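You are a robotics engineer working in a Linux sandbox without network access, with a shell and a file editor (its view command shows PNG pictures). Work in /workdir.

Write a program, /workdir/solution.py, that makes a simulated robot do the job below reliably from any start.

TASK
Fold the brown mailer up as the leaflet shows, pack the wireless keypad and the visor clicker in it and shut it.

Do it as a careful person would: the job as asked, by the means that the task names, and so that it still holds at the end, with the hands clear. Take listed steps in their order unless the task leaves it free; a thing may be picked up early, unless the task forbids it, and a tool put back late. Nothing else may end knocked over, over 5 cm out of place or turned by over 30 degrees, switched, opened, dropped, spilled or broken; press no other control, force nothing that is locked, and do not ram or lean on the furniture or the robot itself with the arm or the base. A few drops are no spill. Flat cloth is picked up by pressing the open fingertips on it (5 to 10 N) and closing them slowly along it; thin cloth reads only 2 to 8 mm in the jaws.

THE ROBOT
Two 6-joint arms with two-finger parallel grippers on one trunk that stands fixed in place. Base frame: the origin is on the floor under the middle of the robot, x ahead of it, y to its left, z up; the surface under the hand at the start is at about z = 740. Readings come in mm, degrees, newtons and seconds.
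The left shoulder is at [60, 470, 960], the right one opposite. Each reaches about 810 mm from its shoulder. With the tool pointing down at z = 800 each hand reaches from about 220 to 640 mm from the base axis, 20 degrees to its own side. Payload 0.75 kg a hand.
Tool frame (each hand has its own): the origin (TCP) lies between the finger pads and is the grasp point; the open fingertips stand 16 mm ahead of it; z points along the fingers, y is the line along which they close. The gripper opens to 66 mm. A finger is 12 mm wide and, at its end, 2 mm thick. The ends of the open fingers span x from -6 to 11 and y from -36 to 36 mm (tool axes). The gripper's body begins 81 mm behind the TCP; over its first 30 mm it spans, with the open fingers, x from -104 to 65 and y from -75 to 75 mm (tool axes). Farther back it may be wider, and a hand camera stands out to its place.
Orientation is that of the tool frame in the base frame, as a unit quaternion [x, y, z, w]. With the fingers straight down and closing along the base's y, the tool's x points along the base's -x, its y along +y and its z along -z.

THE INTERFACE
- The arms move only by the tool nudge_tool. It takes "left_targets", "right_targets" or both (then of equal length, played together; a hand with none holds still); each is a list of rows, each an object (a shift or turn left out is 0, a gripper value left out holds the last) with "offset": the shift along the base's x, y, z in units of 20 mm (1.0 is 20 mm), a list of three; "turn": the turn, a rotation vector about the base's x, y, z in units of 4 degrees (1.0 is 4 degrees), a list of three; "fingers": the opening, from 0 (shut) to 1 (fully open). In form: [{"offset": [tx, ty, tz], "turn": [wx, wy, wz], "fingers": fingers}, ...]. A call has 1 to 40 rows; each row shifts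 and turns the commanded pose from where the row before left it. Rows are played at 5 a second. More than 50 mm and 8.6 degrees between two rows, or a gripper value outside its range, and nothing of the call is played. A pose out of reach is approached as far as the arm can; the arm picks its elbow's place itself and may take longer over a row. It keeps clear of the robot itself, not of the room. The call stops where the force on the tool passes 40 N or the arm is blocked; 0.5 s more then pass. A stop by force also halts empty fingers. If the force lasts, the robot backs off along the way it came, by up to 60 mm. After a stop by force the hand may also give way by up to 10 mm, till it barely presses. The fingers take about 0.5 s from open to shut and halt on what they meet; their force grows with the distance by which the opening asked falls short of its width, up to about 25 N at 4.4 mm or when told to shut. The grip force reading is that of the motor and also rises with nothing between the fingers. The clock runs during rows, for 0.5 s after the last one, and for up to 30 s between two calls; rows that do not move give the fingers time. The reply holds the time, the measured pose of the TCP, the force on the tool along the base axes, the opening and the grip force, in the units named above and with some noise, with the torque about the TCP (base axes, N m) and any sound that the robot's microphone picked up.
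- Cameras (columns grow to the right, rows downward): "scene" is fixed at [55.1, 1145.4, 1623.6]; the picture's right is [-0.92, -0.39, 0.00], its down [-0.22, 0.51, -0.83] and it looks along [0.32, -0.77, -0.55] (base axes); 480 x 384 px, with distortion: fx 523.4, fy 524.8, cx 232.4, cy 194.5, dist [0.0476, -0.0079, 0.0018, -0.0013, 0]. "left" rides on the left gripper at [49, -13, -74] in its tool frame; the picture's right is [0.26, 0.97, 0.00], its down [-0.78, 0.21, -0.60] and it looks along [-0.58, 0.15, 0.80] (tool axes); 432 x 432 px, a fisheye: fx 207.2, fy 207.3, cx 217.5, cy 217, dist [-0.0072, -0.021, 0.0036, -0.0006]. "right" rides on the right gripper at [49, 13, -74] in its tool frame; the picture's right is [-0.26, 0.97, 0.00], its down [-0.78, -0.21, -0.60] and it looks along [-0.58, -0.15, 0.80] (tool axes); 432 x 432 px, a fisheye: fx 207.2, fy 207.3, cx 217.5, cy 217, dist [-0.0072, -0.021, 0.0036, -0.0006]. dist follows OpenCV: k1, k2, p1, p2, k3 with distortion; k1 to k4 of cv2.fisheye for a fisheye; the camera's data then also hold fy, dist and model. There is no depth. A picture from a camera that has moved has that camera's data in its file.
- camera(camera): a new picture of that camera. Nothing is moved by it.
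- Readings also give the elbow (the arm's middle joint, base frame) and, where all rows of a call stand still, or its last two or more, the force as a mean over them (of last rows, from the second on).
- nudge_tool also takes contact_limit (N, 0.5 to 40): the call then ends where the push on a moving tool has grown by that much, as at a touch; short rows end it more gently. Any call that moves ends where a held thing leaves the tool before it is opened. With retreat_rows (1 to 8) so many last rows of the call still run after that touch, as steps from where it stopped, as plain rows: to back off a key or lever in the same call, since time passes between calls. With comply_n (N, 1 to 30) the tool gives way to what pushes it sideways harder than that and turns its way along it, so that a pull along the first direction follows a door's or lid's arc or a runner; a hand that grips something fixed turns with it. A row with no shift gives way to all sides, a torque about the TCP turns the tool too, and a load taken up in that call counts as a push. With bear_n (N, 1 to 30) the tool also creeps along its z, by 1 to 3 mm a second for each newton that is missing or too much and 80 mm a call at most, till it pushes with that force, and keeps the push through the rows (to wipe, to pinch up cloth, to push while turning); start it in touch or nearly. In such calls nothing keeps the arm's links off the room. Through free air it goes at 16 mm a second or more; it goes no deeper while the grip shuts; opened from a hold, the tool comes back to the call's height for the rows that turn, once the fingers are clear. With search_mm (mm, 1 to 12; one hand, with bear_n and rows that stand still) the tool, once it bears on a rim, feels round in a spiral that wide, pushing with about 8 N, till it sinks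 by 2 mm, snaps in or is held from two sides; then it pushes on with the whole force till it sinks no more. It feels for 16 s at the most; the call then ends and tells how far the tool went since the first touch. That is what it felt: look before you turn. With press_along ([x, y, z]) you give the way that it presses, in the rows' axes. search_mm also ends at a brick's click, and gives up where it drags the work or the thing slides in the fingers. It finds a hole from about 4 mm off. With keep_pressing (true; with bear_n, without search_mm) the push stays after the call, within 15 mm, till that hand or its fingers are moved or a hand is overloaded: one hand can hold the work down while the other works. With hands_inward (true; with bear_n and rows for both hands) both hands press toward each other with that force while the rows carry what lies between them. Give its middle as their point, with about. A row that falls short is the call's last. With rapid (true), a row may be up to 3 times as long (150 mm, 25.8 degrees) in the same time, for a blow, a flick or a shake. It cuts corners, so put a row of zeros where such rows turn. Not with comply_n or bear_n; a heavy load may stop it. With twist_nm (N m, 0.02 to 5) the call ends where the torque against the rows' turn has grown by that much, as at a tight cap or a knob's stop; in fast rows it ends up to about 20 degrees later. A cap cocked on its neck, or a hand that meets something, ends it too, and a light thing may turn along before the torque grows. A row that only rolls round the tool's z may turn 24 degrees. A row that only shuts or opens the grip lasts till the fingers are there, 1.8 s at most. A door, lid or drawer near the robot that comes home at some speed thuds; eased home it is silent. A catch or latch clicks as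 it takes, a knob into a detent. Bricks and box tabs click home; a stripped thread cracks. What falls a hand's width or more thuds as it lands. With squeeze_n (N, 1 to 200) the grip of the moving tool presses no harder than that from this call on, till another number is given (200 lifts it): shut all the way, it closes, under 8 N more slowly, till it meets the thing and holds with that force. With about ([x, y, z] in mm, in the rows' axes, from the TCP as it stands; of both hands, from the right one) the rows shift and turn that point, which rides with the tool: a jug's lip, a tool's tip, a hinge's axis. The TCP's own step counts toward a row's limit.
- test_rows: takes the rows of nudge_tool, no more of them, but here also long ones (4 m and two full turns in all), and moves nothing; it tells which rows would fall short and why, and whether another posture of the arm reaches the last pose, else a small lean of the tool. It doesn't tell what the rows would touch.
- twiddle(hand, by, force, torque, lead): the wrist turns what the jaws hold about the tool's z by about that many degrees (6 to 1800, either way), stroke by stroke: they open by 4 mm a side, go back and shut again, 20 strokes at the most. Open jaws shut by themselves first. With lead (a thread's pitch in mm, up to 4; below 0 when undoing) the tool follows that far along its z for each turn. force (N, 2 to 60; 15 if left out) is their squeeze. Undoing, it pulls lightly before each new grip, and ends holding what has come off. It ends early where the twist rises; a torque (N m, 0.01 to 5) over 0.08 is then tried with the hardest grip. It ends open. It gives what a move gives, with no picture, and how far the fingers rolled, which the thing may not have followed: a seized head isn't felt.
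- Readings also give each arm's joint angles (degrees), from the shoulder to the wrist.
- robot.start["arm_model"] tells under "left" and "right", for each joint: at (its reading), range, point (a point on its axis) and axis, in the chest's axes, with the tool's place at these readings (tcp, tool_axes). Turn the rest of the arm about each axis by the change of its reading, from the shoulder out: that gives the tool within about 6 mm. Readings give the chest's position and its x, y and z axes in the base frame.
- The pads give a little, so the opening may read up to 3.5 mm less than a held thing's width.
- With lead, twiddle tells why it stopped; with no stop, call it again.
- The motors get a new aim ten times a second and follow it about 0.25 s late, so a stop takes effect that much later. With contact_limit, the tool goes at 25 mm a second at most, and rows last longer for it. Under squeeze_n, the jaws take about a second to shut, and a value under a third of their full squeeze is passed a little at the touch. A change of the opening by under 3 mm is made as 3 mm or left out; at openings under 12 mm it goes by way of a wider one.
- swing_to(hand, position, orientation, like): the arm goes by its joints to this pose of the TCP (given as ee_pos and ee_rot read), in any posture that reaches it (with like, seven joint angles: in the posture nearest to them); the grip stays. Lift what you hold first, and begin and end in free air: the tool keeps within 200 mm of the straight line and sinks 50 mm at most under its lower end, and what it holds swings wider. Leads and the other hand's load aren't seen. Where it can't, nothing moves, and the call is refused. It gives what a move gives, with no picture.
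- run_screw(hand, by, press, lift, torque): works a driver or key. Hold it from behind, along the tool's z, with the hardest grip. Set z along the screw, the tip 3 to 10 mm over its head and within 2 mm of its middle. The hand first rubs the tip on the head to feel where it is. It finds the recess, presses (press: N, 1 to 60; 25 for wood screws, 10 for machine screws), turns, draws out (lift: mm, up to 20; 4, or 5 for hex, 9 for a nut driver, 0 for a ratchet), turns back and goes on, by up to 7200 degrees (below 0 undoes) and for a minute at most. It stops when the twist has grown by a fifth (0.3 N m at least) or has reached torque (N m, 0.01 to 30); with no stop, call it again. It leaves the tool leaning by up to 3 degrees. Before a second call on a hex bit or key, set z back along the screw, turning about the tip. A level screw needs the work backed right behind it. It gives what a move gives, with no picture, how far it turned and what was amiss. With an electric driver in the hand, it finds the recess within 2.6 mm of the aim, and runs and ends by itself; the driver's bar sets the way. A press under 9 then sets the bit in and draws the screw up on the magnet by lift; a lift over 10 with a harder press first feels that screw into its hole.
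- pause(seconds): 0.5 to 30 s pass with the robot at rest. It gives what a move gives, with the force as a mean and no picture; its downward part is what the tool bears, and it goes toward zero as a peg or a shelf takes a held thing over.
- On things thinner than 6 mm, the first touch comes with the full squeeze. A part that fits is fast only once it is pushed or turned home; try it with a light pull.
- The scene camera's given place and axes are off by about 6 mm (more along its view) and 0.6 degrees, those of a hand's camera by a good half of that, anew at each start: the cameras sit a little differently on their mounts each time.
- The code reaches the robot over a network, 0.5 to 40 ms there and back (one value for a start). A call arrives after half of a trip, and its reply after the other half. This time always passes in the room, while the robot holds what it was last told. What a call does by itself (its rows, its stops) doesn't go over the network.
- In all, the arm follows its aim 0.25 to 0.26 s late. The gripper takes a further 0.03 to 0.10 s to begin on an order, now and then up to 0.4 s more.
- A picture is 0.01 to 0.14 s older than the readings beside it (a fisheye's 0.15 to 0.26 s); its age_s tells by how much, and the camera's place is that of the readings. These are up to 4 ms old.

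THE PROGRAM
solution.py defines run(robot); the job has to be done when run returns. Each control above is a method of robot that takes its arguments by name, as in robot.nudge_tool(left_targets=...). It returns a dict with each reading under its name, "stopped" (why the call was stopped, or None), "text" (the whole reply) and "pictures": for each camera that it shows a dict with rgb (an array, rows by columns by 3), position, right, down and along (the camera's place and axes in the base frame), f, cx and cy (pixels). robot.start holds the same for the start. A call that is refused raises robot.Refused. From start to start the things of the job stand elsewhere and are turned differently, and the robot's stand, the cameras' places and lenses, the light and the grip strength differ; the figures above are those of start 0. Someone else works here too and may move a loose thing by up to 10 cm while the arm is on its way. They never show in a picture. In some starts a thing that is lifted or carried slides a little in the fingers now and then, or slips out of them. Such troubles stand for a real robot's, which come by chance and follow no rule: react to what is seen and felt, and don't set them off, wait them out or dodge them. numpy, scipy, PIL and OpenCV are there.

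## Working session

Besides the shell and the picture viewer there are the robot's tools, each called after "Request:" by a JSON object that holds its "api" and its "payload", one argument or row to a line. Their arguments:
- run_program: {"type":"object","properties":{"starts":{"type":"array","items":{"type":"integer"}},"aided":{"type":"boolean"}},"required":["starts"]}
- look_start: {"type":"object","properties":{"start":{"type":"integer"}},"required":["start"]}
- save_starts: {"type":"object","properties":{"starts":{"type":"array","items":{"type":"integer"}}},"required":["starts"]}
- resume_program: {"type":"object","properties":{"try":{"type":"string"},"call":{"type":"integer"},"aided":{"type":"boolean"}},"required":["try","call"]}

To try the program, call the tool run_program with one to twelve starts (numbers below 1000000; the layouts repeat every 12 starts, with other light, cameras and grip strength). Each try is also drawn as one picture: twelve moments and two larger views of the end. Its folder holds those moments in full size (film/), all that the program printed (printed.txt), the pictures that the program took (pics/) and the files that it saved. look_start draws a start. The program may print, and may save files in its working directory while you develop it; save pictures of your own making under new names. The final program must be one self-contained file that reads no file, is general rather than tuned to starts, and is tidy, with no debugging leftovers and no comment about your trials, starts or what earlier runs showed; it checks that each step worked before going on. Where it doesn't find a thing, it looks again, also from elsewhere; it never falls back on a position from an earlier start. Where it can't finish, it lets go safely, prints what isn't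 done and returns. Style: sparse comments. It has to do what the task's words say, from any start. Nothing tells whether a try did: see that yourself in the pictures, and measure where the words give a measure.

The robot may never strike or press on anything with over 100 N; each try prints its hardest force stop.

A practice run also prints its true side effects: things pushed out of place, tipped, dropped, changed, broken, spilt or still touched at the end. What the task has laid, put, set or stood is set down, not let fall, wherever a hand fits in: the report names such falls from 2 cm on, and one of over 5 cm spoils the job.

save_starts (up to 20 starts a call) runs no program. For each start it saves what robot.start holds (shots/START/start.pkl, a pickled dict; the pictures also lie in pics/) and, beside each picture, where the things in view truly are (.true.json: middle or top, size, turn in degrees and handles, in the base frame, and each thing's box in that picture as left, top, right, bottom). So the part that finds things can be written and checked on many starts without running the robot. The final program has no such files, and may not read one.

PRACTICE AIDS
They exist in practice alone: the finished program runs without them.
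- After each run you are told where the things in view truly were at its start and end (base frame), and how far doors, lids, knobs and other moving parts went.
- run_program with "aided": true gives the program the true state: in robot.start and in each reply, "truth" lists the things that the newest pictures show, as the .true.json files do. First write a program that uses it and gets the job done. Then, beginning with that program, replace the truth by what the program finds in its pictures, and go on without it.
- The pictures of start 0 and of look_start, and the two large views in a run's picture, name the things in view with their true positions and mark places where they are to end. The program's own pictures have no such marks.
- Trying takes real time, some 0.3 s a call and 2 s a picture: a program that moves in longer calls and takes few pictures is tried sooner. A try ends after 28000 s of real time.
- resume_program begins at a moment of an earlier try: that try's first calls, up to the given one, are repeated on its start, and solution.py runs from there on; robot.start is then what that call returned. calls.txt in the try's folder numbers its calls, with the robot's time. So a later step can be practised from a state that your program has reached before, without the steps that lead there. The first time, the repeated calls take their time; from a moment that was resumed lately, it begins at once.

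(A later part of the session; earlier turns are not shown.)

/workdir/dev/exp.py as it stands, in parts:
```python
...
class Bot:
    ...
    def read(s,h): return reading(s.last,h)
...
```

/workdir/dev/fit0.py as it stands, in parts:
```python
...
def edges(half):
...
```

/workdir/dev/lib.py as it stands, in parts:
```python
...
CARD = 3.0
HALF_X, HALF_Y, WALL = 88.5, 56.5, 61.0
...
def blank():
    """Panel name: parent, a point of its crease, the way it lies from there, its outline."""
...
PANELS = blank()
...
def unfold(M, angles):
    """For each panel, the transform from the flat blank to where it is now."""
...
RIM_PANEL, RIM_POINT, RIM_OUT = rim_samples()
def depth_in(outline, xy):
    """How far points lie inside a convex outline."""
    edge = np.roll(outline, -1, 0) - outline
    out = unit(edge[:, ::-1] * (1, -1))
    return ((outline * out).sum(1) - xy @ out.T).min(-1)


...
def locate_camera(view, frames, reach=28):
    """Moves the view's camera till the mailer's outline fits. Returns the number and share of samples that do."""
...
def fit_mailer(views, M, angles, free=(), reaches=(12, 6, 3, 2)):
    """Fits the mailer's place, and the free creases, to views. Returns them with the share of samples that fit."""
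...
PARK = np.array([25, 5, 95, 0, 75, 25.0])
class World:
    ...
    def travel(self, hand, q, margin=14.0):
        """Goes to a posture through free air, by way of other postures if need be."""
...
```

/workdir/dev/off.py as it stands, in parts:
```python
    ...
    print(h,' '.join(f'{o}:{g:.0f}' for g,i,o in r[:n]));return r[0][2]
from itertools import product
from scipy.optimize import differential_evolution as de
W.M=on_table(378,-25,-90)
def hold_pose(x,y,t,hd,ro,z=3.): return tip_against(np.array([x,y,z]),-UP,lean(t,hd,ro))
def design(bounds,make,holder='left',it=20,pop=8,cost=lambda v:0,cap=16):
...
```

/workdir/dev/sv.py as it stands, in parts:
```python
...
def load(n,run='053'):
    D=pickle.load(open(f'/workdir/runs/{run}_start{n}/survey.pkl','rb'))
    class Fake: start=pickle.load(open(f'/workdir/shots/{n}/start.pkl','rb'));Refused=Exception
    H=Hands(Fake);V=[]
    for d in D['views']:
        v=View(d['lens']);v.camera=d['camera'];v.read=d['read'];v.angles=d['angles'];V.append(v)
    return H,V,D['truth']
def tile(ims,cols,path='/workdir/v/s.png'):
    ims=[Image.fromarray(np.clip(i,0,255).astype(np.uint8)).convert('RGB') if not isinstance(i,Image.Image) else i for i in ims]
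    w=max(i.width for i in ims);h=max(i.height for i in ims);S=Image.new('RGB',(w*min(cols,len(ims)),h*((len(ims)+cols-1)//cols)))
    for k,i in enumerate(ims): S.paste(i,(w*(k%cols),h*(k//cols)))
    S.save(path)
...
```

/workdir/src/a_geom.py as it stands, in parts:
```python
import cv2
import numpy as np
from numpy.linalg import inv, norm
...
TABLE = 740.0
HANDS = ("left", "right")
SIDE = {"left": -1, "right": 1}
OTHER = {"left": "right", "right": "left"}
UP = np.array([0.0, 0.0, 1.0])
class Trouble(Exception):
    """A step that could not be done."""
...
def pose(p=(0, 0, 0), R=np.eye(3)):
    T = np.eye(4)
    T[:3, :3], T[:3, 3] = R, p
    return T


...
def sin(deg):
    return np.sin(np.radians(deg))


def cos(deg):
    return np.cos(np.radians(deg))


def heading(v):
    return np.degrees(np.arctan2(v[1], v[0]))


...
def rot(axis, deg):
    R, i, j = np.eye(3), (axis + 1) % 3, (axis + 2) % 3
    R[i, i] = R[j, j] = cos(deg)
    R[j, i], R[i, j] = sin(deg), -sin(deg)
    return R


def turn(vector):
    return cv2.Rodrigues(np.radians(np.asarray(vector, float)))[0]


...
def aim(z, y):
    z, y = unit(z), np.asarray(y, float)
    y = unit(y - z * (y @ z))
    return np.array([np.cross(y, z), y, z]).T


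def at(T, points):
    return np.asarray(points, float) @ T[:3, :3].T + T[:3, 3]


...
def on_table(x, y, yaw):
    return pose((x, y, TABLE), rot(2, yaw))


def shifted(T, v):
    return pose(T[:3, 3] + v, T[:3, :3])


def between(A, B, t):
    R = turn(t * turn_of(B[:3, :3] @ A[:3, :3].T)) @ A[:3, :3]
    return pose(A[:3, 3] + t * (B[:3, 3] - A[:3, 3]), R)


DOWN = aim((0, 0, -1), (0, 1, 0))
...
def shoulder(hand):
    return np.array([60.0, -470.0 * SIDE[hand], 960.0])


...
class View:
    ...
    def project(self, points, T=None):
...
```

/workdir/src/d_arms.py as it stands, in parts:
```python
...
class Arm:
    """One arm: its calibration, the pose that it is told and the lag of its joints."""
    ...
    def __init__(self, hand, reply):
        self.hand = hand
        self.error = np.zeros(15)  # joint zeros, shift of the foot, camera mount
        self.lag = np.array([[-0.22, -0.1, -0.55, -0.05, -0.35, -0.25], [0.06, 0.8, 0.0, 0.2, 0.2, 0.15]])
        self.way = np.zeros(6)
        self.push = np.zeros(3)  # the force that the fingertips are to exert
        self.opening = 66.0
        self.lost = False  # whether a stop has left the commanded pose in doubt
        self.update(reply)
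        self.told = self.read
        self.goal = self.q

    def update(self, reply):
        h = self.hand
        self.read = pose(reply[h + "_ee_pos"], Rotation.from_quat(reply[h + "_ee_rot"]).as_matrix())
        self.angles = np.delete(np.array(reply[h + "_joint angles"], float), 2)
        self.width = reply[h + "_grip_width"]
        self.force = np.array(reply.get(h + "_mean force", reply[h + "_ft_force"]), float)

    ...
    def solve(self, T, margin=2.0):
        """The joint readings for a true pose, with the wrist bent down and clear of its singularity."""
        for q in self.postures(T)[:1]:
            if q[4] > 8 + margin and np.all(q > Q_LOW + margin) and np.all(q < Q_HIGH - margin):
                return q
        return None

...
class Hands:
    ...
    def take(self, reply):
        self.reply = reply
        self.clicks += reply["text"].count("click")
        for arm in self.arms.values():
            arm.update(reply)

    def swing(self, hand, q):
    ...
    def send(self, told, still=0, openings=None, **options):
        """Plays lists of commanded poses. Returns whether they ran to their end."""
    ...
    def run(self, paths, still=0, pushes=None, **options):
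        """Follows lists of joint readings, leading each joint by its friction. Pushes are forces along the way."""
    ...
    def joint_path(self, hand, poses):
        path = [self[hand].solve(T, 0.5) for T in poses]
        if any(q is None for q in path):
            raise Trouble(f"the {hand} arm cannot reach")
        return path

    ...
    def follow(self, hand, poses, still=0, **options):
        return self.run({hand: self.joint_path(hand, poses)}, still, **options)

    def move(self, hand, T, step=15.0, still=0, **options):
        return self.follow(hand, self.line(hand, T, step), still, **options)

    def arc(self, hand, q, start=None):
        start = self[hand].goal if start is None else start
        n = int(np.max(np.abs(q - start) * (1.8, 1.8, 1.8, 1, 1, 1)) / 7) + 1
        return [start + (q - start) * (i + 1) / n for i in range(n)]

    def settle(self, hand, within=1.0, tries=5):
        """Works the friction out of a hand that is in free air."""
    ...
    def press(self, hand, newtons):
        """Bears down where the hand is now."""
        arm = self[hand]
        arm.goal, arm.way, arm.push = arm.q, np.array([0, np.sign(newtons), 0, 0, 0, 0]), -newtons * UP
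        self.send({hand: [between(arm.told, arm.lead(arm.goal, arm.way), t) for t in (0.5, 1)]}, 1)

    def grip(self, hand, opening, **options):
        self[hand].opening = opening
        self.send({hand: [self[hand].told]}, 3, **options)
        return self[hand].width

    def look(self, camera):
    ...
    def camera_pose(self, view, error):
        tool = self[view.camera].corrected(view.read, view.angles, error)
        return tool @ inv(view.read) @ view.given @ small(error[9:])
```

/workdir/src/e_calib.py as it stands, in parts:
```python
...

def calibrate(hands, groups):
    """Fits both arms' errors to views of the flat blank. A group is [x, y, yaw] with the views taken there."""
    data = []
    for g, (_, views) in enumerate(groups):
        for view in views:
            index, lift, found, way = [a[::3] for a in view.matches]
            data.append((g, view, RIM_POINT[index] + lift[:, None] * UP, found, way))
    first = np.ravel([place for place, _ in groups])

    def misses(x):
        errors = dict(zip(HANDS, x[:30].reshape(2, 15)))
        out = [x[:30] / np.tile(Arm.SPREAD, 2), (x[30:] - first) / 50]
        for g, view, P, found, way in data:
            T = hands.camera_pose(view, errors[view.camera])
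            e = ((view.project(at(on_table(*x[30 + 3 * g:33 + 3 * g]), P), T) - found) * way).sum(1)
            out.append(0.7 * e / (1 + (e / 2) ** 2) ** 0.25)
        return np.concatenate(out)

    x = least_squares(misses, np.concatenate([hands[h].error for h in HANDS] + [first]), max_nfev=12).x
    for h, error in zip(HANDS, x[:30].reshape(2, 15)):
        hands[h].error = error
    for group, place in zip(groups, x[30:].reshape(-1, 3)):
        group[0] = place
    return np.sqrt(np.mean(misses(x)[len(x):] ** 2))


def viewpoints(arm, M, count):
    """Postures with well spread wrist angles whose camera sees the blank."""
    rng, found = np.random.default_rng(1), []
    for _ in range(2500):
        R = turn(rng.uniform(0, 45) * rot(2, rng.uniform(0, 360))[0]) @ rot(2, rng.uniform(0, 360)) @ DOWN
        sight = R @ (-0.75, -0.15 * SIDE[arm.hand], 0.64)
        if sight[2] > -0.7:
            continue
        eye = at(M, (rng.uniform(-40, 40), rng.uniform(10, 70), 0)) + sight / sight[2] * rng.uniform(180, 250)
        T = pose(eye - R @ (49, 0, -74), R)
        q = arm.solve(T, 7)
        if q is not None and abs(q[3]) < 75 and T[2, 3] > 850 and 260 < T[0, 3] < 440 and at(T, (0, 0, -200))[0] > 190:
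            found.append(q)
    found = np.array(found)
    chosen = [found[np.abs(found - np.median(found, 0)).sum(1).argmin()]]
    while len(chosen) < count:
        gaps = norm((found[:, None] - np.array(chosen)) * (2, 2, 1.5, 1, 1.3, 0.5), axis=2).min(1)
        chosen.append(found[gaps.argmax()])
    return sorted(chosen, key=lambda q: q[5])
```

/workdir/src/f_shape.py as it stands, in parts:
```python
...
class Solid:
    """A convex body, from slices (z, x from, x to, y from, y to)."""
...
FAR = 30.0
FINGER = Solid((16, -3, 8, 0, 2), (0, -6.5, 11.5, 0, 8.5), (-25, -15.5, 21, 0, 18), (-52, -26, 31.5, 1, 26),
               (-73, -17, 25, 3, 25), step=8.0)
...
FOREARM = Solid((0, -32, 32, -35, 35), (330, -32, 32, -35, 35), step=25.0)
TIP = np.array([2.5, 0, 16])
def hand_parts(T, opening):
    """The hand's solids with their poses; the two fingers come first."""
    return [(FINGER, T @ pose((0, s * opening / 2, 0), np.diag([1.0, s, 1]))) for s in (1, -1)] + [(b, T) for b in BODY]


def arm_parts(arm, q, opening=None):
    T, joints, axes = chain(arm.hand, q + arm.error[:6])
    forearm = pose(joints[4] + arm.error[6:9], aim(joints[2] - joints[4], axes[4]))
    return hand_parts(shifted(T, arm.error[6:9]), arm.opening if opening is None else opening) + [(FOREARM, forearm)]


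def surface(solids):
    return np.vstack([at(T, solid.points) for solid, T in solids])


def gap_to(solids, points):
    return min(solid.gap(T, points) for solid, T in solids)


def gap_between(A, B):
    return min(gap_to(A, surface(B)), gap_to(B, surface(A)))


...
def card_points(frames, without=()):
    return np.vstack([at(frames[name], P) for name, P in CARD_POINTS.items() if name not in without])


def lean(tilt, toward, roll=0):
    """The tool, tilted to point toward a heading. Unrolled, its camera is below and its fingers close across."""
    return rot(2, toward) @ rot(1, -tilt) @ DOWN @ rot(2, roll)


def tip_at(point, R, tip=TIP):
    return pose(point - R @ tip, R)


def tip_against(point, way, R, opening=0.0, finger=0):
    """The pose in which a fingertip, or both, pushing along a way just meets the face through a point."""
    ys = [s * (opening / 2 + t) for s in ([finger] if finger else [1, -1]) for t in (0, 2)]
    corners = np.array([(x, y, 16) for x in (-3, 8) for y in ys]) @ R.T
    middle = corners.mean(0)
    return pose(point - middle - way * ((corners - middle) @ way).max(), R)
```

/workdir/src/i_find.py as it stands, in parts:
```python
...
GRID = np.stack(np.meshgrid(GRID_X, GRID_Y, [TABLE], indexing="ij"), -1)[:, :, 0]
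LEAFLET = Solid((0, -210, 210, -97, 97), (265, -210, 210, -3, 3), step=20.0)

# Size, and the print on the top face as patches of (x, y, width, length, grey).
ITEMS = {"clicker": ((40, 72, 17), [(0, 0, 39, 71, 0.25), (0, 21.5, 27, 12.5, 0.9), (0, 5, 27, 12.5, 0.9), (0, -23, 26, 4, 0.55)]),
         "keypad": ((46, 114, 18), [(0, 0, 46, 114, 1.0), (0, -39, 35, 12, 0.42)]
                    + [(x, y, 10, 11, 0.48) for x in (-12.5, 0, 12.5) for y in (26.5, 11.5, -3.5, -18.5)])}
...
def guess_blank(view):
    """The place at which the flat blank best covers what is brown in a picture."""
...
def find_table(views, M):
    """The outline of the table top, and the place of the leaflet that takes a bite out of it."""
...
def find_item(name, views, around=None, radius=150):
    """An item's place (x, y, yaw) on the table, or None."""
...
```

```bash
cd /workdir && cp -r src /tmp/src_ctx5 && python3 - <<'EOF'
import re
s=open('src/a_geom.py').read()
s=s.replace("import cv2\n","from itertools import product\n\nimport cv2\n",1)
open('src/a_geom.py','w').write(s)

s=open('src/d_arms.py').read()
s=s.replace("""        self.opening = 66.0
""","""        self.opening = 66.0
        self.load = []  # what it carries: solids with their poses in the tool's frame
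""")
open('src/d_arms.py','w').write(s)

s=open('src/f_shape.py').read()
s=s.replace("""    return hand_parts(shifted(T, arm.error[6:9]), arm.opening if opening is None else opening) + [(FOREARM, forearm)]""",
"""    T = shifted(T, arm.error[6:9])
    return (hand_parts(T, arm.opening if opening is None else opening) + [(FOREARM, forearm)]
            + [(solid, T @ grip) for solid, grip in arm.load])""")
s=s.replace("""def tip_at(""","""def stances(*columns):
    \"\"\"All combinations of the values, those that stay nearest to each column's first one coming first.\"\"\"
    return [values for _, values in sorted((sum(i for i, _ in row), tuple(v for _, v in row))
                                           for row in product(*map(enumerate, columns)))]


def tip_at(""",1)
open('src/f_shape.py','w').write(s)

s=open('src/i_find.py').read()
s=s.replace("LEAFLET = Solid((0, -210, 210, -97, 97), (265, -210, 210, -3, 3), step=20.0)","LEAFLET = Solid((0, -210, 210, -97, 97), (265, -210, 210, -3, 3), step=20.0)\nROUND_LEAFLET = Solid((0, -218, 218, -105, 105), (273, -218, 218, -9, 9), step=20.0)")
open('src/i_find.py','w').write(s)
EOF
cat > src/h_touch.py <<'EOF'


# ------------------------------------------------------ touching the card
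# Strokes are planned in the mailer's frame as if the right hand worked and the left one held.

def finger_tip(R, opening, way):
    """The pad's end of the finger that stands farthest along a way."""
    return TIP + (0, opening / 2 * np.sign(R[:, 1] @ way), 0)


def arc_point(crease, way, angle, r):
    return np.asarray(crease, float) + r * (cos(angle) * np.asarray(way, float) + sin(angle) * UP)


def row_at(table, u):
    return [np.interp(u, np.arange(len(table)), column) for column in table.T]


class Folder(World):
    """Reaching for the card, holding it and pushing it."""

    worker, holder = "right", "left"

    def employ(self, hand):
        self.worker, self.holder = hand, OTHER[hand]

    @property
    def frame(self):
        return self.M @ np.diag([SIDE[self.worker], 1, 1, 1])

    def placed(self, T):
        return self.frame @ T @ np.diag([1, SIDE[self.worker], 1, 1])

    def planned(self, T):
        return inv(self.frame) @ T @ np.diag([1, SIDE[self.worker], 1, 1])

    def named(self, name):
        side, _, rest = name.partition(" ")
        return OTHER[side] + " " + rest if rest and self.worker == "left" else name

    def mirrored(self, angles):
        return {self.named(name): angle for name, angle in angles.items()}

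    def angle(self, name):
        return self.angles.get(self.named(name), 0.0)

    def rate(self, hand, steps, opening=0.0, touch=(), room=None):
        """The least clearance along steps of (pose, crease angles); the fingers may meet the touched panels."""
        arm, room, worst, last = self.hands[hand], room or self.room(hand), FAR, None
        touch = [self.named(name) for name in touch]
        path = [arm.solve(self.placed(T), 3) for T, _ in steps]
        for q, (_, angles) in zip(path, steps):
            if q is None or last is not None and np.abs(q - last).max() > 170:
                return -np.inf
            parts, frames, last = arm_parts(arm, q, opening), self.frames(**self.mirrored(angles)), q
            worst = min(worst, room(parts), gap_to(parts[:2], card_points(frames, touch)) + 3,
                        gap_to(parts[2:7], card_points(frames)) - 3, q[4], 1.5 * (163 - q[2]), 3 * (q[2] - 17))
        return worst

    def choose(self, hand, options, plan, opening=0.0, touch=(), enough=3.0):
        """The first option whose plan leaves enough room, or else the roomiest."""
        room, best, most = self.room(hand), None, -7.0
        for option in options:
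            gap = self.rate(hand, plan(*option), opening, touch, room)
            if gap > most:
                best, most = option, gap
            if gap >= enough:
                break
        if best is None:
            raise Trouble(f"the {hand} hand has no room")
        if best != options[0] or most < enough: print('  choose', hand, best, round(most, 1))  # DEV
        return best

    def reach(self, hand, T, back, opening=0.0):
        """Brings a hand exactly to a pose, from a little way back."""
        H = self.hands
        if H[hand].opening != opening:
            if H.grip(hand, opening) > opening + 1.7 and not opening:
                raise Trouble(f"the {hand} hand has caught something")
        self.travel(hand, H.joint_path(hand, [self.placed(shifted(T, back))])[0])
        H.move(hand, self.placed(T), 8)
        H.settle(hand)

    def go(self, hand, poses, step=8.0, forces=None, openings=None):
        """Moves through poses, with a force exerted and an opening at each."""
        H, path, extras = self.hands, [], [np.r_[self.hands[hand].push, self.hands[hand].opening]]
        for i, T in enumerate(poses):
            line = H.line(hand, self.placed(T), step, path[-1] if path else None)
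            path += line
            extra = np.r_[self.frame[:3, :3] @ (np.zeros(3) if forces is None else forces[i]),
                          H[hand].opening if openings is None else openings[i]]
            extras += list(np.linspace(extras[-1], extra, len(line) + 1)[1:])
        extras = np.array(extras[1:])
        return H.follow(hand, path, 1, pushes=extras[:, :3], openings=extras[:, 3])

    def bear(self, hand, T, newtons, back=(0, 0, 30)):
        """Sets the shut fingers on something and presses down."""
        self.reach(hand, shifted(T, 5 * UP), back)
        if not self.hands.touch(hand):
            raise Trouble(f"the {hand} hand does not feel what it is to press")
        self.hands.press(hand, newtons)

    def hold(self, x, y, tilt, toward, roll, newtons=21):
        """Holds the mailer down by its floor."""
        def plan(tilt, toward, roll):
            return [(tip_against(np.array([x, y, CARD]), -UP, lean(tilt, toward, roll)), {})]

        options = stances((tilt, tilt + 5, tilt - 5), (toward, toward - 10, toward + 10), (roll, roll - 15, roll + 15))
        self.bear(self.holder, plan(*self.choose(self.holder, options, plan, 0.0, ["floor"]))[0][0], newtons)

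    def let_go(self, hand):
        self.hands.press(hand, 0)
        self.hands.move(hand, shifted(self.hands[hand].target, 25 * UP), 8)

    def park(self, *hands):
        for hand in hands:
            if self.hands[hand].push.any():
                self.let_go(hand)
            self.travel(hand, PARK)

    def fingertip(self, hand, way):
        T = self.planned(self.hands[hand].T)
        return at(T, finger_tip(T[:3, :3], self.hands[hand].opening, way))

    def hook(self, crease, way, length, top, stance):
        """Lifts a flap off the table by the friction of a finger's pad on its edge, and lets it go again."""
        H, hand, way = self.hands, self.worker, np.asarray(way, float)
        self.reach(hand, hook_pose(crease, way, stance, 0, length + 3, 7), 35 * UP, 66.0)
        down = 6 * UP * H.touch(hand, most=14)
        z = max(self.fingertip(hand, way)[2], -4)
        self.go(hand, [hook_pose(crease, way, stance, 0, r, z) for r in (length + 1, length - 2)], 2, [-down - 3 * way, -down - 13 * way])
        a = self.fingertip(hand, way) - crease  # DEV
        angles = np.r_[0, 1.5, 3, np.linspace(6, top, 8)]
        self.go(hand, [hook_pose(crease, way, stance, a, length - 2, z) for a in angles], 6,
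                [arc_point(0, way, a, -9) + arc_point(0, way, a + 90, a / 18) for a in angles])
        p = self.fingertip(hand, way) - crease; print(f'  hook z {z:.1f} in {a @ way - length:.1f} up {np.hypot(p @ way, p[2] - z) - length:.1f}', down[2])  # DEV
        self.go(hand, [hook_pose(crease, way, stance, top, length + 7, z), hook_pose(crease, way, stance, 30, length + 26, z)])


FINGERS = surface([(Solid(*FINGER.slices, step=2.0), T) for _, T in hand_parts(np.eye(4), 0)[:2]])


def behind(angles, name, xy, R):
    """The pose in which the shut fingers, their tip at a place of the blank, meet a panel's outer face."""
    F = unfold(np.eye(4), angles)[name]
    T = tip_at(at(F, (*xy, 0)), R)
    P = at(inv(F) @ T, FINGERS)
    return shifted(T, -F[:3, 2] * P[depth_in(PANELS[name][3], P[:, :2]) > 0, 2].max(initial=0))


def behind_edge(angle, length, pitch, depth):
    """The angle and radius of a fingertip whose face, at a pitch, bears on a flap's edge."""
    slant = min(angle + pitch, 90)
    r, lag = length - 3 - depth * sin(slant), depth * cos(slant) + CARD / 2
    return angle - heading((r, lag)), np.hypot(r, lag)


def shove_pose(crease, way, stance, angle, length, pitch=14.0, depth=14.0, opening=66.0):
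    """The open hand with its outer finger behind a flap's edge."""
    return hook_pose(crease, way, stance, *behind_edge(angle, length, pitch, depth), CARD / 2, pitch, opening)


def hook_pose(crease, way, stance, angle, r, z=0.0, pitch=None, opening=66.0):
    """The open hand with its outer fingertip on an arc round a crease. A stance is a lean along the crease and a roll."""
    sideways, roll = stance
    pitch = 9 + 0.35 * min(angle, 32) if pitch is None else pitch
    R = turn(np.cross(UP, way) * pitch) @ turn(np.multiply(way, sideways)) @ lean(0, heading(np.negative(way)), roll)
    return tip_at(arc_point(crease, way, angle, r) + z * UP, R, finger_tip(R, opening, way))


# The back wall's angle: the fork's slope against it, its slant toward the lid and how far its roll trails.
FORK = np.array([(0, 30, 0, 0), (10, 30, 0, 9), (20, 27, 0, 6), (40, 20, 8, 5), (60, 10, 14, 5), (70, 3, 18, 2),
                 (85, -6, 21, 0), (105, -8, 22, 3), (112, -8, 23, 7), (132, -13, 28, 33)], float)


def fork_pose(angle, opening=66.0, x=74.0, r=45.0):
    """The right hand, coming from the side, with one finger under the back wall."""
    slope, slant, trail = [np.interp(angle, FORK[:, 0], column) for column in FORK.T[1:]]
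    along, face, across = [arc_point(0, (0, 1, 0), angle + a, 1) for a in (0, 90, 90 - trail)]
    R = aim(-cos(slope) * (sin(slant) * along + (cos(slant), 0, 0)) - sin(slope) * face, across)
    return tip_at(r * along - CARD / 2 * face + (x, HALF_Y, CARD / 2), R, finger_tip(R, opening, -face))


SIDE_CREASES = ("right outer", "right top", "right inner")

# The side wall's three creases, the tool's tilt, and the room left behind the outer wall.
RAISE = np.array([(0, 2, 10, 30), (15, 6, 25, 30), (45, 6, 25, 33), (70, 6, 25, 36), (90, 6, 25, 40)], float)
CURL = np.array([(50, 2, 18, 48), (90, 4, 22, 45), (91, 14, 32, 42), (90, 45, 35, 38), (75, 70, 35, 34)], float)
ROLL = np.array([(50, 42, 18, 14, 40), (68, 55, 30, 14, 22), (86, 72, 35, 12, 6), (90, 82, 40, 6, 2),
                 (90, 88, 48, 0, 1), (90, 90, 56, -5, 4)], float)


def side_angles(row):
    return dict(zip(SIDE_CREASES, row))


def inner_face(row):
    return arc_point(0, (1, 0, 0), sum(row[:3]) + 90, 1)


def curl_pose(rise, top, inner, tilt, r=None, slant=0.0, roll=90.0, y=0.0):
    """The shut hand with its leading finger on the inner wall: on its face at a radius, or else behind its edge."""
    F, R = unfold(np.eye(4), side_angles((rise, top, inner)))["right inner"], rot(1, tilt) @ rot(0, slant) @ lean(0, 180, roll)
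    out = R[:, 1] * np.sign(R[0, 1])
    if r:
        lead = at(F, (156.3 + r, y, 0))
    else:
        lead = arc_point(at(F, (156.3, y, CARD / 2)), (1, 0, 0), *behind_edge(rise + top + inner, 58.7, tilt - 21, 13))
    lead += out * 2 * (out @ F[:3, 2] < 0)
    lead[2] = max(lead[2], 5)
    return tip_at(lead, R)


def roll_pose(rise, top, inner, tilt, slack, r=48.0, slant=12.0, y=-8.0):
    """The pose and opening with one finger on the inner wall and the other behind the outer one."""
    T, F = curl_pose(rise, top, inner, tilt, r, slant, -90, y), unfold(np.eye(4), side_angles([rise]))["right outer"]
    out = T[:3, 1] * np.sign(T[0, 1])
    opening = np.clip((F[:3, 3] - at(T, TIP)) @ F[:3, 2] / min(out @ F[:3, 2], -0.01) + slack, 0, 64)
    return shifted(T, out * opening / 2), opening


def ear_press_pose(back, R, r=40.0):
    """The shut fingers lying across the sloping edge of the far back ear."""
    edge = at(unfold(np.eye(4), {"back": back, "left back ear": 88})["left back ear"], (-85 - r, 132 - 0.625 * r, CARD / 2))
    return tip_at(edge + 5.5 * UP, R, TIP - (0, 0, 12))
EOF
cat > src/j_look.py <<'EOF'


# ---------------------------------------------------------- keeping track

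SURVEY = np.array([(55, 8, 74, 0, 92, 55), (42, 0, 85, 0, 58, 25), (30, -3, 90, 0, 80, 30), (5, -3, 90, 0, 80, 5)], float)
BLOCKS = {name: Solid((0, -w / 2, w / 2, -l / 2, l / 2), (h, -w / 2, w / 2, -l / 2, l / 2), step=8.0)
          for name, ((w, l, h), _) in ITEMS.items()}


def showing_blank(views, place):
    """Those views whose cameras can be located against the flat blank."""
    frames, good = unfold(on_table(*place), {}), []
    for view in views:
        believed = view.T
        count, share = locate_camera(view, frames)
        view.T = believed
        good += [view] * bool(count > 90 and share > 0.6)
    return good


class Watcher(Folder):
    """Finding the things and following the mailer's shape."""

    table, scene = None, None

    def look_round(self, shift=0.0):
        H, views = self.hands, []
        for q in SURVEY - (shift, 0, 0, 0, 0, shift):
            H.run({h: H.arc(h, q) for h in HANDS}, 2)
            views += [H.look(h) for h in HANDS]
        return views

    def calibrate_on(self, views, place):
        place, residual = calibrate(self.hands, showing_blank(views, place), place)
        for view in views:
            view.T = self.hands.camera_pose(view, self.hands[view.camera].error)
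        self.M = on_table(*place)
        self.table, leaflet = find_table(views, self.M)
        self.obstacles["leaflet"] = ROUND_LEAFLET, leaflet
        return place, residual

    def survey(self):
        """Finds the blank, the table, the leaflet and the items, and calibrates the arms on the blank."""
        H = self.hands
        for h in HANDS:
            H.swing(h, np.r_[min(H[h].angles[0], 50), SURVEY[-1, 1:5], min(H[h].angles[5], 50)])
        for shift in (0, 8, 25):
            views = self.look_round(shift)
            guesses = sorted(map(guess_blank, views[:6]), reverse=True)
            place = next((place for _, place in guesses if len(showing_blank(views, place)) >= 3), None)
            if place is None:
                continue
            place, _ = self.calibrate_on(views, place)
            for h in HANDS:
                room = self.room(h)
                for q in viewpoints(H[h], self.M, 9, lambda q: room(arm_parts(H[h], q)) > 24):
                    self.travel(h, q, 22)
                    H.send({h: [H[h].told]}, 1)
                    views.append(H.look(h))
                self.travel(h, PARK, 22)
            place, residual = self.calibrate_on(views, place)
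            print('calibrated', place, round(residual, 2), len(views))  # DEV
            if residual < 0.55 and len(showing_blank(views[8:], place)) >= 11:
                for name in ITEMS:
                    self.note(name, find_item(name, views))
                return
        raise Trouble("the flat mailer is not to be seen")

    def note(self, name, place):
        self.obstacles.pop(name, None)
        if place is not None:
            self.obstacles[name] = BLOCKS[name], on_table(*place)

    def whereabouts(self, name):
        """Where an item was last seen; if it is lost, it is sought all over the table."""
        for shift in (0, 20):
            if name not in self.obstacles:
                for h in HANDS:
                    self.travel(h, SURVEY[-1])
                self.note(name, find_item(name, self.look_round(shift)))
        if name not in self.obstacles:
            raise Trouble(f"the {name} is not to be seen")
        return self.obstacles[name][1]

    def views(self):
        views = [self.hands.look(h) for h in HANDS]
        if self.scene is not None:
            views.append(self.hands.look("scene"))
            views[-1].T = self.scene
        return views

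    def see_blank(self):
        """Finds the flat blank anew, and the scene camera's place by it."""
        self.scene = None
        views = self.views()
        fits = [fit_mailer(views, self.M, {}, reaches=(20, 12, 6, 3, 2))]
        if fits[0][2] < 0.6:
            fits += [fit_mailer(views, on_table(*guess_blank(view)[1]), {}, reaches=(20, 12, 6, 3, 2)) for view in views]
        self.M, _, share = max(fits, key=lambda fit: fit[2])
        if share < 0.4:
            raise Trouble("the flat mailer is not to be seen")
        scene = self.hands.look("scene")
        count, share = locate_camera(scene, self.frames(), 12)
        self.scene = scene.T if count > 120 and share > 0.55 else None
        print('blank', self.M[:2, 3], round(heading(self.M[:, 0]), 1), 'scene', count, round(share, 2))  # DEV

    def see(self, *free):
        self.M, self.angles, _ = fit_mailer(self.views(), self.M, self.angles, [self.named(name) for name in free])
EOF
python3 - <<'EOF'
s=open('/workdir/src/e_calib.py').read()
a=s.index('def calibrate');b=s.index('def viewpoints')
s=s[:a]+'''def calibrate(hands, views, place):
    """Fits both arms' errors, and the flat blank's place, to views of it. Returns the place and the residual."""
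    data = []
    for view in views:
        index, lift, found, way = [a[::3] for a in view.matches]
        data.append((view, RIM_POINT[index] + lift[:, None] * UP, found, way))

    def misses(x):
        errors = dict(zip(HANDS, x[:30].reshape(2, 15)))
        out = [x[:30] / np.tile(Arm.SPREAD, 2), (x[30:] - place) / 50]
        for view, P, found, way in data:
            T = hands.camera_pose(view, errors[view.camera])
            e = ((view.project(at(on_table(*x[30:]), P), T) - found) * way).sum(1)
            out.append(0.7 * e / (1 + (e / 2) ** 2) ** 0.25)
        return np.concatenate(out)

    x = least_squares(misses, np.concatenate([hands[h].error for h in HANDS] + [place]), max_nfev=12).x
    for h, error in zip(HANDS, x[:30].reshape(2, 15)):
        hands[h].error = error
    return x[30:], np.sqrt(np.mean(misses(x)[len(x):] ** 2))


'''+s[b:]
s=s.replace("def viewpoints(arm, M, count):","def viewpoints(arm, M, count, allowed):")
s=s.replace("""    found = np.array(found)
    chosen = [found[np.abs(found - np.median(found, 0)).sum(1).argmin()]]
    while len(chosen) < count:
""","""    found = np.array([q for q in found[:400] if allowed(q)] + [PARK])
    chosen = [found[np.abs(found - np.median(found, 0)).sum(1).argmin()]]
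    for _ in range(count - 1):
""")
open('/workdir/src/e_calib.py','w').write(s)
EOF
cat > src/k_move.py <<'EOF'


# ------------------------------------------- moving the blank and the items

SPOT = np.array([388.0, -22.0, -91.0])  # where both arms reach all of the blank's flaps
OUTLINE = RIM_POINT[::3]
BACK_HOOK = (104, HALF_Y, 0), (0, 1, 0), 58, 44, (0, -90)
FRONT_HOOK = (-22, -HALF_Y, 0), (0, -1, 0), 61, 58, (0, -90)
SIDE_HOOK = (153, 0, 0), (1, 0, 0), 62, 50, (0, 90)


def low_hand_points():
    """Where the hands come close to the table while they fold."""
    poses = [fork_pose(0, 66, x, 44) for x in (150, 110, 72)]
    poses += [hook_pose(crease, way, stance, 0, length + 12) for crease, way, length, _, stance in (BACK_HOOK, FRONT_HOOK, SIDE_HOOK)]
    P = np.vstack([surface(hand_parts(T, 66)) for T in poses])
    P = P[P[:, 2] < 32] * (1, 1, 0)
    return np.vstack([P, P[np.abs(P[:, 1]) < 50] * (-1, 1, 1)])


def outward(hand, point, tilt, swivel=0.0, roll=0.0):
    """The tool, leaning away from its shoulder."""
    return lean(tilt, heading(point - shoulder(hand)) + swivel * SIDE[hand], roll * SIDE[hand])


def grip_pose(name, flip, pitch, cant=0.0, along=0.0, depth=11.0):
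    """The tool across an item's width, in the item's frame."""
    R = rot(1, cant) @ rot(2, 90 + flip) @ DOWN @ rot(1, pitch)
    return tip_at(rot(2, flip) @ (0, along, ITEMS[name][0][2] - depth), R)


class Mover(Watcher):
    """Making room to work."""

    def on_top(self, points):
        return depth_in(self.table, points[..., :2])

    def work_spot(self):
        """The place near the ideal one that is best for the leaflet and the table's edges."""
        leaflet = self.obstacles["leaflet"][1]
        elbowroom = np.array([(x, 135, 110) for x in range(-330, 331, 30)])

        def cost(shift):
            M = on_table(*(SPOT + shift))
            card, hands = LEAFLET.gap(leaflet, at(M, OUTLINE)), LEAFLET.gap(leaflet, at(M, elbowroom))
            walls = self.on_top(at(M, [(-84, 0, 0), (84, 0, 0), (0, -40, 0)])).min()
            fork = self.on_top(at(M, (150, 100, 0)))
            short = np.maximum([(20 - card) / 4, (10 - hands) / 25, (45 - walls) / 15, (30 - fork) / 15], 0)
            return (short ** 2).sum() + (np.divide(shift, (13, 28, 2.5)) ** 2).sum()

        return on_table(*(SPOT + min(product(range(-18, 15, 4), range(-24, 43, 6), (-4, -2, 0, 2)), key=cost)))

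    def slide_path(self, target):
        """Places of the blank on its way to a target, clear of the leaflet and well on the table."""
        leaflet, ts = self.obstacles["leaflet"][1], np.linspace(0, 1, 17)

        def path(bulge):
            return [shifted(between(self.M, target, t), sin(180 * t) * bulge) for t in ts]

        def cost(bulge):
            places = path(bulge)[1:-1]
            gap = min(LEAFLET.gap(leaflet, at(M, OUTLINE)) for M in places)
            support = min(self.on_top(at(M, (0, 30, 0))) for M in places)
            return norm(bulge) + 8 * max(15 - gap, 0) + 3 * max(60 - support, 0)

        return path(min((rot(2, a) @ (r, 0, 0) for r in (0, 20, 40, 70) for a in range(0, 360, 45)), key=cost))

    def slide(self, path):
        """Drags the flat blank with a fingertip of each hand."""
        H, places, offers = self.hands, path[::4], {}
        self.employ("right")
        for h in HANDS:
            room, offers[h] = self.room(h, []), []
            for xy, tilt, swivel, roll in stances(((125, 0), (70, -10), (55, 90), (40, 175), (-20, 150)), (20, 33, 45), (0, 35), (0, 30, -30)):
                point = np.array([SIDE[h] * xy[0], xy[1], CARD])
                R = outward(h, at(places[2], point), tilt, swivel, roll)
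                poses = [tip_against(at(M, point), -UP, R) for M in places]
                if min(self.on_top(at(M, point)) for M in places) > 15 and all(H[h].solve(T, 5) is not None for T in poses):
                    parts = [arm_parts(H[h], H[h].solve(T), 0) for T in poses]
                    if min(map(room, parts)) > 8 and abs(R[2, 1]) < 0.5:
                        offers[h].append((point, R, parts))
        for pair in stances(*[range(len(offers[h])) for h in HANDS]):
            (a, _, left), (b, _, right) = grips = [offers[h][i] for h, i in zip(HANDS, pair)]
            if norm(a - b) > 160 and all(gap_between(A, B) > 20 for A, B in zip(left, right)):
                break
        else:
            raise Trouble("the hands cannot slide the mailer")
        print('slide', a, b, pair)  # DEV
        for h, (point, R, _) in zip(HANDS, grips):
            self.bear(h, self.planned(tip_against(at(self.M, point), -UP, R)), 10)
        start = {h: H[h].target for h in HANDS}
        steps = [between(A, B, t) for A, B in zip(path, path[1:]) for t in (0.5, 1)]
        H.run({h: H.joint_path(h, [tip_at(at(M @ inv(self.M) @ start[h], TIP), start[h][:3, :3]) for M in steps]) for h in HANDS}, 2)
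        self.M = path[-1]
        for h in HANDS:
            self.let_go(h)
        self.park(*HANDS)

    def make_room(self):
        """Brings the blank to where it can be folded, setting aside what lies in the way."""
        target = self.work_spot()
        print('spot', target[:2, 3], round(heading(target[:, 0]), 1))  # DEV
        for _ in range(5):
            self.see_blank()
            miss = inv(target) @ self.M
            there = norm(miss[:2, 3]) < 7 and abs(heading(miss[:, 0])) < 2
            path = [self.M] if there else self.slide_path(target)
            if not self.clear(path):
                if there:
                    return
                self.slide(path)
        if norm(miss[:2, 3]) > 20 or abs(heading(miss[:, 0])) > 6:
            raise Trouble("the mailer cannot be brought within reach")

    def clear(self, path):
        """Sets aside the items that the blank or the hands would meet. Returns whether there were any."""
        busy = np.vstack([card_points(unfold(M, {}))[::2] for M in path] + [at(path[-1], low_hand_points())])
        busy[:, 2], views, moved = TABLE + 5, [self.hands.look(h) for h in HANDS], False
        for name in ITEMS:
            place = find_item(name, views, self.whereabouts(name)[:2, 3])
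            if place is not None:
                self.note(name, place)
            if BLOCKS[name].gap(self.whereabouts(name), busy) < 9:
                self.set_aside(name, busy)
                moved = True
        return moved

    def grips(self, name, place, hand, shapes):
        """The ways in which a hand can take an item that lies at a place."""
        arm, room, card = self.hands[hand], self.room(hand), card_points(self.frames())
        for shape in shapes:
            T = place @ grip_pose(name, *shape)
            q, above = arm.solve(T, 5), arm.solve(shifted(T, 65 * UP), 4)
            if q is not None and above is not None and q[2] > 20:
                parts = arm_parts(arm, q, 66)
                if min(room(parts), gap_to(parts[2:], card), gap_to(parts[:2], card)) > 3:
                    yield shape

    def pick(self, name, hands, shapes):
        """Lifts an item off the table. Returns the hand and the shape of its grip."""
        H, width = self.hands, ITEMS[name][0][0]
        for _ in range(8):
            place = self.whereabouts(name)
            del self.obstacles[name]
            hand, shape = next(((h, shape) for h in hands for shape in self.grips(name, place, h, shapes)), (None, None))
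            self.obstacles[name] = BLOCKS[name], place
            if hand is None:
                self.draw_near(name, hands[0])
                continue
            H.grip(hand, 66.0)
            self.travel(hand, H[hand].solve(shifted(place @ grip_pose(name, *shape), 65 * UP)))
            H.settle(hand, 3.0, 2)
            self.note(name, find_item(name, [H.look(hand)], place[:2, 3]))
            now = self.obstacles.get(name, (None, None))[1]
            if now is None or norm((now - place)[:2, 3]) > 12 or abs(heading((inv(place) @ now)[:, 0])) > 8:
                continue
            T = now @ grip_pose(name, *shape)
            H.move(hand, shifted(T, 22 * UP))
            H.settle(hand, 1.5, 3)
            H.move(hand, T, 6)
            H.settle(hand, 1.5, 2)
            H.grip(hand, 0.0)
            H.move(hand, shifted(T, 12 * UP), 6)
            if abs(H[hand].width + 1.5 - width) < 4.5:
                H[hand].load = [(self.obstacles.pop(name)[0], inv(grip_pose(name, shape[0], shape[1], 0, *shape[3:])))]
                return hand, shape
            H.move(hand, T, 6)
            H.grip(hand, 66.0)
            H.move(hand, shifted(T, 50 * UP))
        raise Trouble(f"the {name} cannot be picked up")

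    def carry(self, hand, name, T):
        """Takes a held item to a pose of the tool. Returns whether it is still held."""
        H = self.hands
        H.move(hand, shifted(H[hand].target, 25 * UP), 8)
        self.travel(hand, H.joint_path(hand, [T])[0])
        if H.grip(hand, 0.0) < ITEMS[name][0][0] - 8:
            H[hand].load = []
        return bool(H[hand].load)

    def set_aside(self, name, busy):
        H, start = self.hands, self.whereabouts(name)
        nearest = min(HANDS, key=lambda h: norm(start[:3, 3] - shoulder(h)))
        hand, shape = self.pick(name, [nearest], stances((0, 180), (0, 12, -12, 24, -24), (0, 8, -8)))
        block, others = BLOCKS[name], surface(list(self.obstacles.values()))
        busy, spots = np.vstack([busy, card_points(self.frames())]), []
        for x, y, yaw in product(range(230, 680, 12), range(-500, 600, 12), range(0, 180, 30)):
            place = on_table(x, y, yaw)
            if norm(place[:2, 3] - shoulder(hand)[:2]) < 560 and self.on_top(place[:3, 3]) > 32:
                gap = min(block.gap(place, busy[norm(busy - place[:3, 3], axis=1) < 95]), block.gap(place, others) - 10)
                if gap > 9:
                    overhang = max(-self.on_top(at(place, block.points)).min(), -20)
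                    spots.append((norm(place[:2, 3] - start[:2, 3]) - 9 * gap + 5 * overhang, (x, y, yaw)))
        shapes = [(flip, shape[1], 0) for flip in (0, 180)]
        spot, shape = next(((spot, shape) for _, spot in sorted(spots) for shape in self.bare_grips(name, on_table(*spot), hand, shapes)),
                           (None, shape))
        T = H[hand].target if spot is None else on_table(*spot) @ grip_pose(name, *shape)
        print('aside', name, spot, shape)  # DEV
        if spot is None or self.carry(hand, name, shifted(T, 30 * UP)):
            H.move(hand, shifted(T, 5 * UP), 6)
            H.touch(hand)
            self.release(hand, 66.0)
            H.move(hand, shifted(T, 50 * UP))
            self.note(name, spot)
        self.park(hand)

    def bare_grips(self, name, place, hand, shapes):
        load, self.hands[hand].load = self.hands[hand].load, []
        found = list(self.grips(name, place, hand, shapes))
        self.hands[hand].load = load
        return found

    def release(self, hand, opening):
        self.hands.press(hand, 0)
        self.hands.grip(hand, opening)
        self.hands[hand].load = []

    def draw_near(self, name, hand):
        """Drags an item by its top to where a hand can take it."""
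        H, place, block = self.hands, self.whereabouts(name), BLOCKS[name]
        point, start = at(place, (0, BARE_SPOT[name], block.high[2])), place[:3, 3]
        del self.obstacles[name]
        things = np.vstack([surface(list(self.obstacles.values())), card_points(self.frames())])
        shapes = stances((0, 180), (0, 12, -12))
        for r, way in product(range(40, 260, 20), range(0, 360, 15)):
            step = rot(2, way) @ (r, 0, 0)
            if (self.on_top(start + step) > 45 and all(block.gap(shifted(place, t * step), things) > 12 for t in (0.3, 0.6, 1))
                    and all(any(self.grips(name, shifted(place, t * step) @ pose(R=rot(2, a)), hand, shapes)) for t, a in ((0.8, 0), (1, 15), (1, -15)))):
                break
        else:
            raise Trouble(f"the {name} is out of reach")

        def plan(*stance):
            return [(self.planned(tip_against(point + t * step, -UP, outward(hand, point, *stance))), {}) for t in (0, 0.5, 1)]

        first, _, last = plan(*self.choose(hand, stances((30, 42, 54, 62), (0, 25, -25), (0, 25, -25)), plan, enough=12))
        print('draw', name, step)  # DEV
        self.bear(hand, first[0], 5)
        H.move(hand, shifted(H[hand].target, step), 8)
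        self.let_go(hand)
        self.obstacles[name] = block, shifted(place, step)


BARE_SPOT = {"clicker": -11.0, "keypad": 42.0}
EOF
cat > src/l_fold.py <<'EOF'


# ------------------------------------------------------ folding the walls

# An ear's angle, and the tilt, heading and roll of the finger that pushes it.
EARS = {"right back ear": np.array([(0, 52, 175, 40), (145, 46, 158, 40)], float),
        "right front ear": np.array([(-45, 28, 198, 66), (30, 50, 177, 66)], float)}
CREEP = 8  # seconds for which a crease is held so that it keeps more of its bend


class Builder(Mover):
    """Steps two to five of the leaflet."""

    def wait(self, seconds):
        self.hands.take(self.hands.robot.pause(seconds=seconds))

    def lift(self, stroke, creases, least):
        """Hooks a flap up till it stays off the table."""
        for _ in range(7):
            self.hook(*stroke)
            self.see(*creases)
            if sum(map(self.angle, creases)) > least:
                return True
        return False

    def back_wall(self):
        H, hand = self.hands, "right"
        self.employ(hand)
        self.hold(55, -30, 43, 89, 38)
        self.see()
        if not self.lift(BACK_HOOK, ["back"], 6):
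            raise Trouble("the back wall does not lift")
        T = fork_pose(0, 66, 146, 44)
        self.reach(hand, shifted(T, 9 * UP), 40 * UP, 66.0)
        H.touch(hand)
        z = max(self.fingertip(hand, -UP)[2], -3) + 1.5
        self.go(hand, [shifted(T, (z + 1) * UP)] + [shifted(fork_pose(0, 66, x, 44), z * UP) for x in (140, 72)], 5)
        for low, high, opening in ((10, 70, 66), (70, 112, 9), (112, 130, 30)):
            H[hand].opening, angles = opening, np.linspace(low, high, 7)
            self.go(hand, [fork_pose(a, opening) for a in angles], 8, [arc_point(0, (0, 1, 0), a + 90, a / 18) for a in angles])
        self.wait(CREEP)
        T = fork_pose(75, 30)
        self.go(hand, [fork_pose(a, 30) for a in (115, 100, 85)] + [T, shifted(T, (0, 12, 0)), shifted(T, (80, 15, 35))])
        self.angles["back"] = 75.0
        self.see("back")
        self.park(hand)
        self.let_go(self.holder)

    def front_wall(self):
        hand, crease, way, stance = "right", (60, -HALF_Y, 0), (0, -1, 0), (-11, -90)
        self.employ(hand)
        self.hold(-50, -8, 43, -9, 228)
        self.see()
        if not self.lift(FRONT_HOOK, ["front"], 15):
            raise Trouble("the front wall does not lift")
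        self.let_go(self.holder)
        self.park(hand)
        self.hold(-15, 33, 30, 37, 140)
        self.see("front")

        def opening(angle):
            return float(np.interp(angle, (100, 130), (66, 30)))

        def shove(angle):
            return shove_pose(crease, way, stance, angle, WALL, min(16, angle / 2.5), 14, opening(angle))

        forth, back = np.linspace(self.angle("front"), 160, 22), np.arange(160, 69, -10)
        self.reach(hand, shifted(shove(forth[0]), (0, -8, 0)), 30 * UP, 66.0)
        self.go(hand, [shove(a) for a in forth], 8, [arc_point(0, way, a + 90, min(a / 20, 6)) for a in forth], [opening(a) for a in forth])
        self.wait(CREEP)
        self.go(hand, [shove(a) for a in back] + [hook_pose(crease, way, stance, 75, 85, pitch=15)], 8, None, [opening(a) for a in back] + [66])
        self.angles.update({"front": 95.0, "left front ear": -40.0, "right front ear": -40.0})
        self.park(hand, self.holder)
        self.see("front", "back", "left front ear", "right front ear")

    def ear(self, name):
        hand, table, now = self.worker, EARS[name], self.mirrored(self.angles)
        place = 123, (76.5 if "back" in name else -76.5)

        def push(angle, *change):
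            R = lean(*np.add([np.interp(angle, table[:, 0], column) for column in table.T[1:]], change))
            return behind({**now, name: angle}, name, place, R)

        def face(angle):
            return unfold(np.eye(4), {**now, name: angle})[name][:3, 2]

        first = self.angle(name)
        change = self.choose(hand, stances((0, -8, -16, 8), (0, -10, 10), (0, -20, 20, -45)),
                             lambda *c: [(push(a, *c), {name: a}) for a in (first, 50, 100, 142)], 0.0, [name], 1.0)
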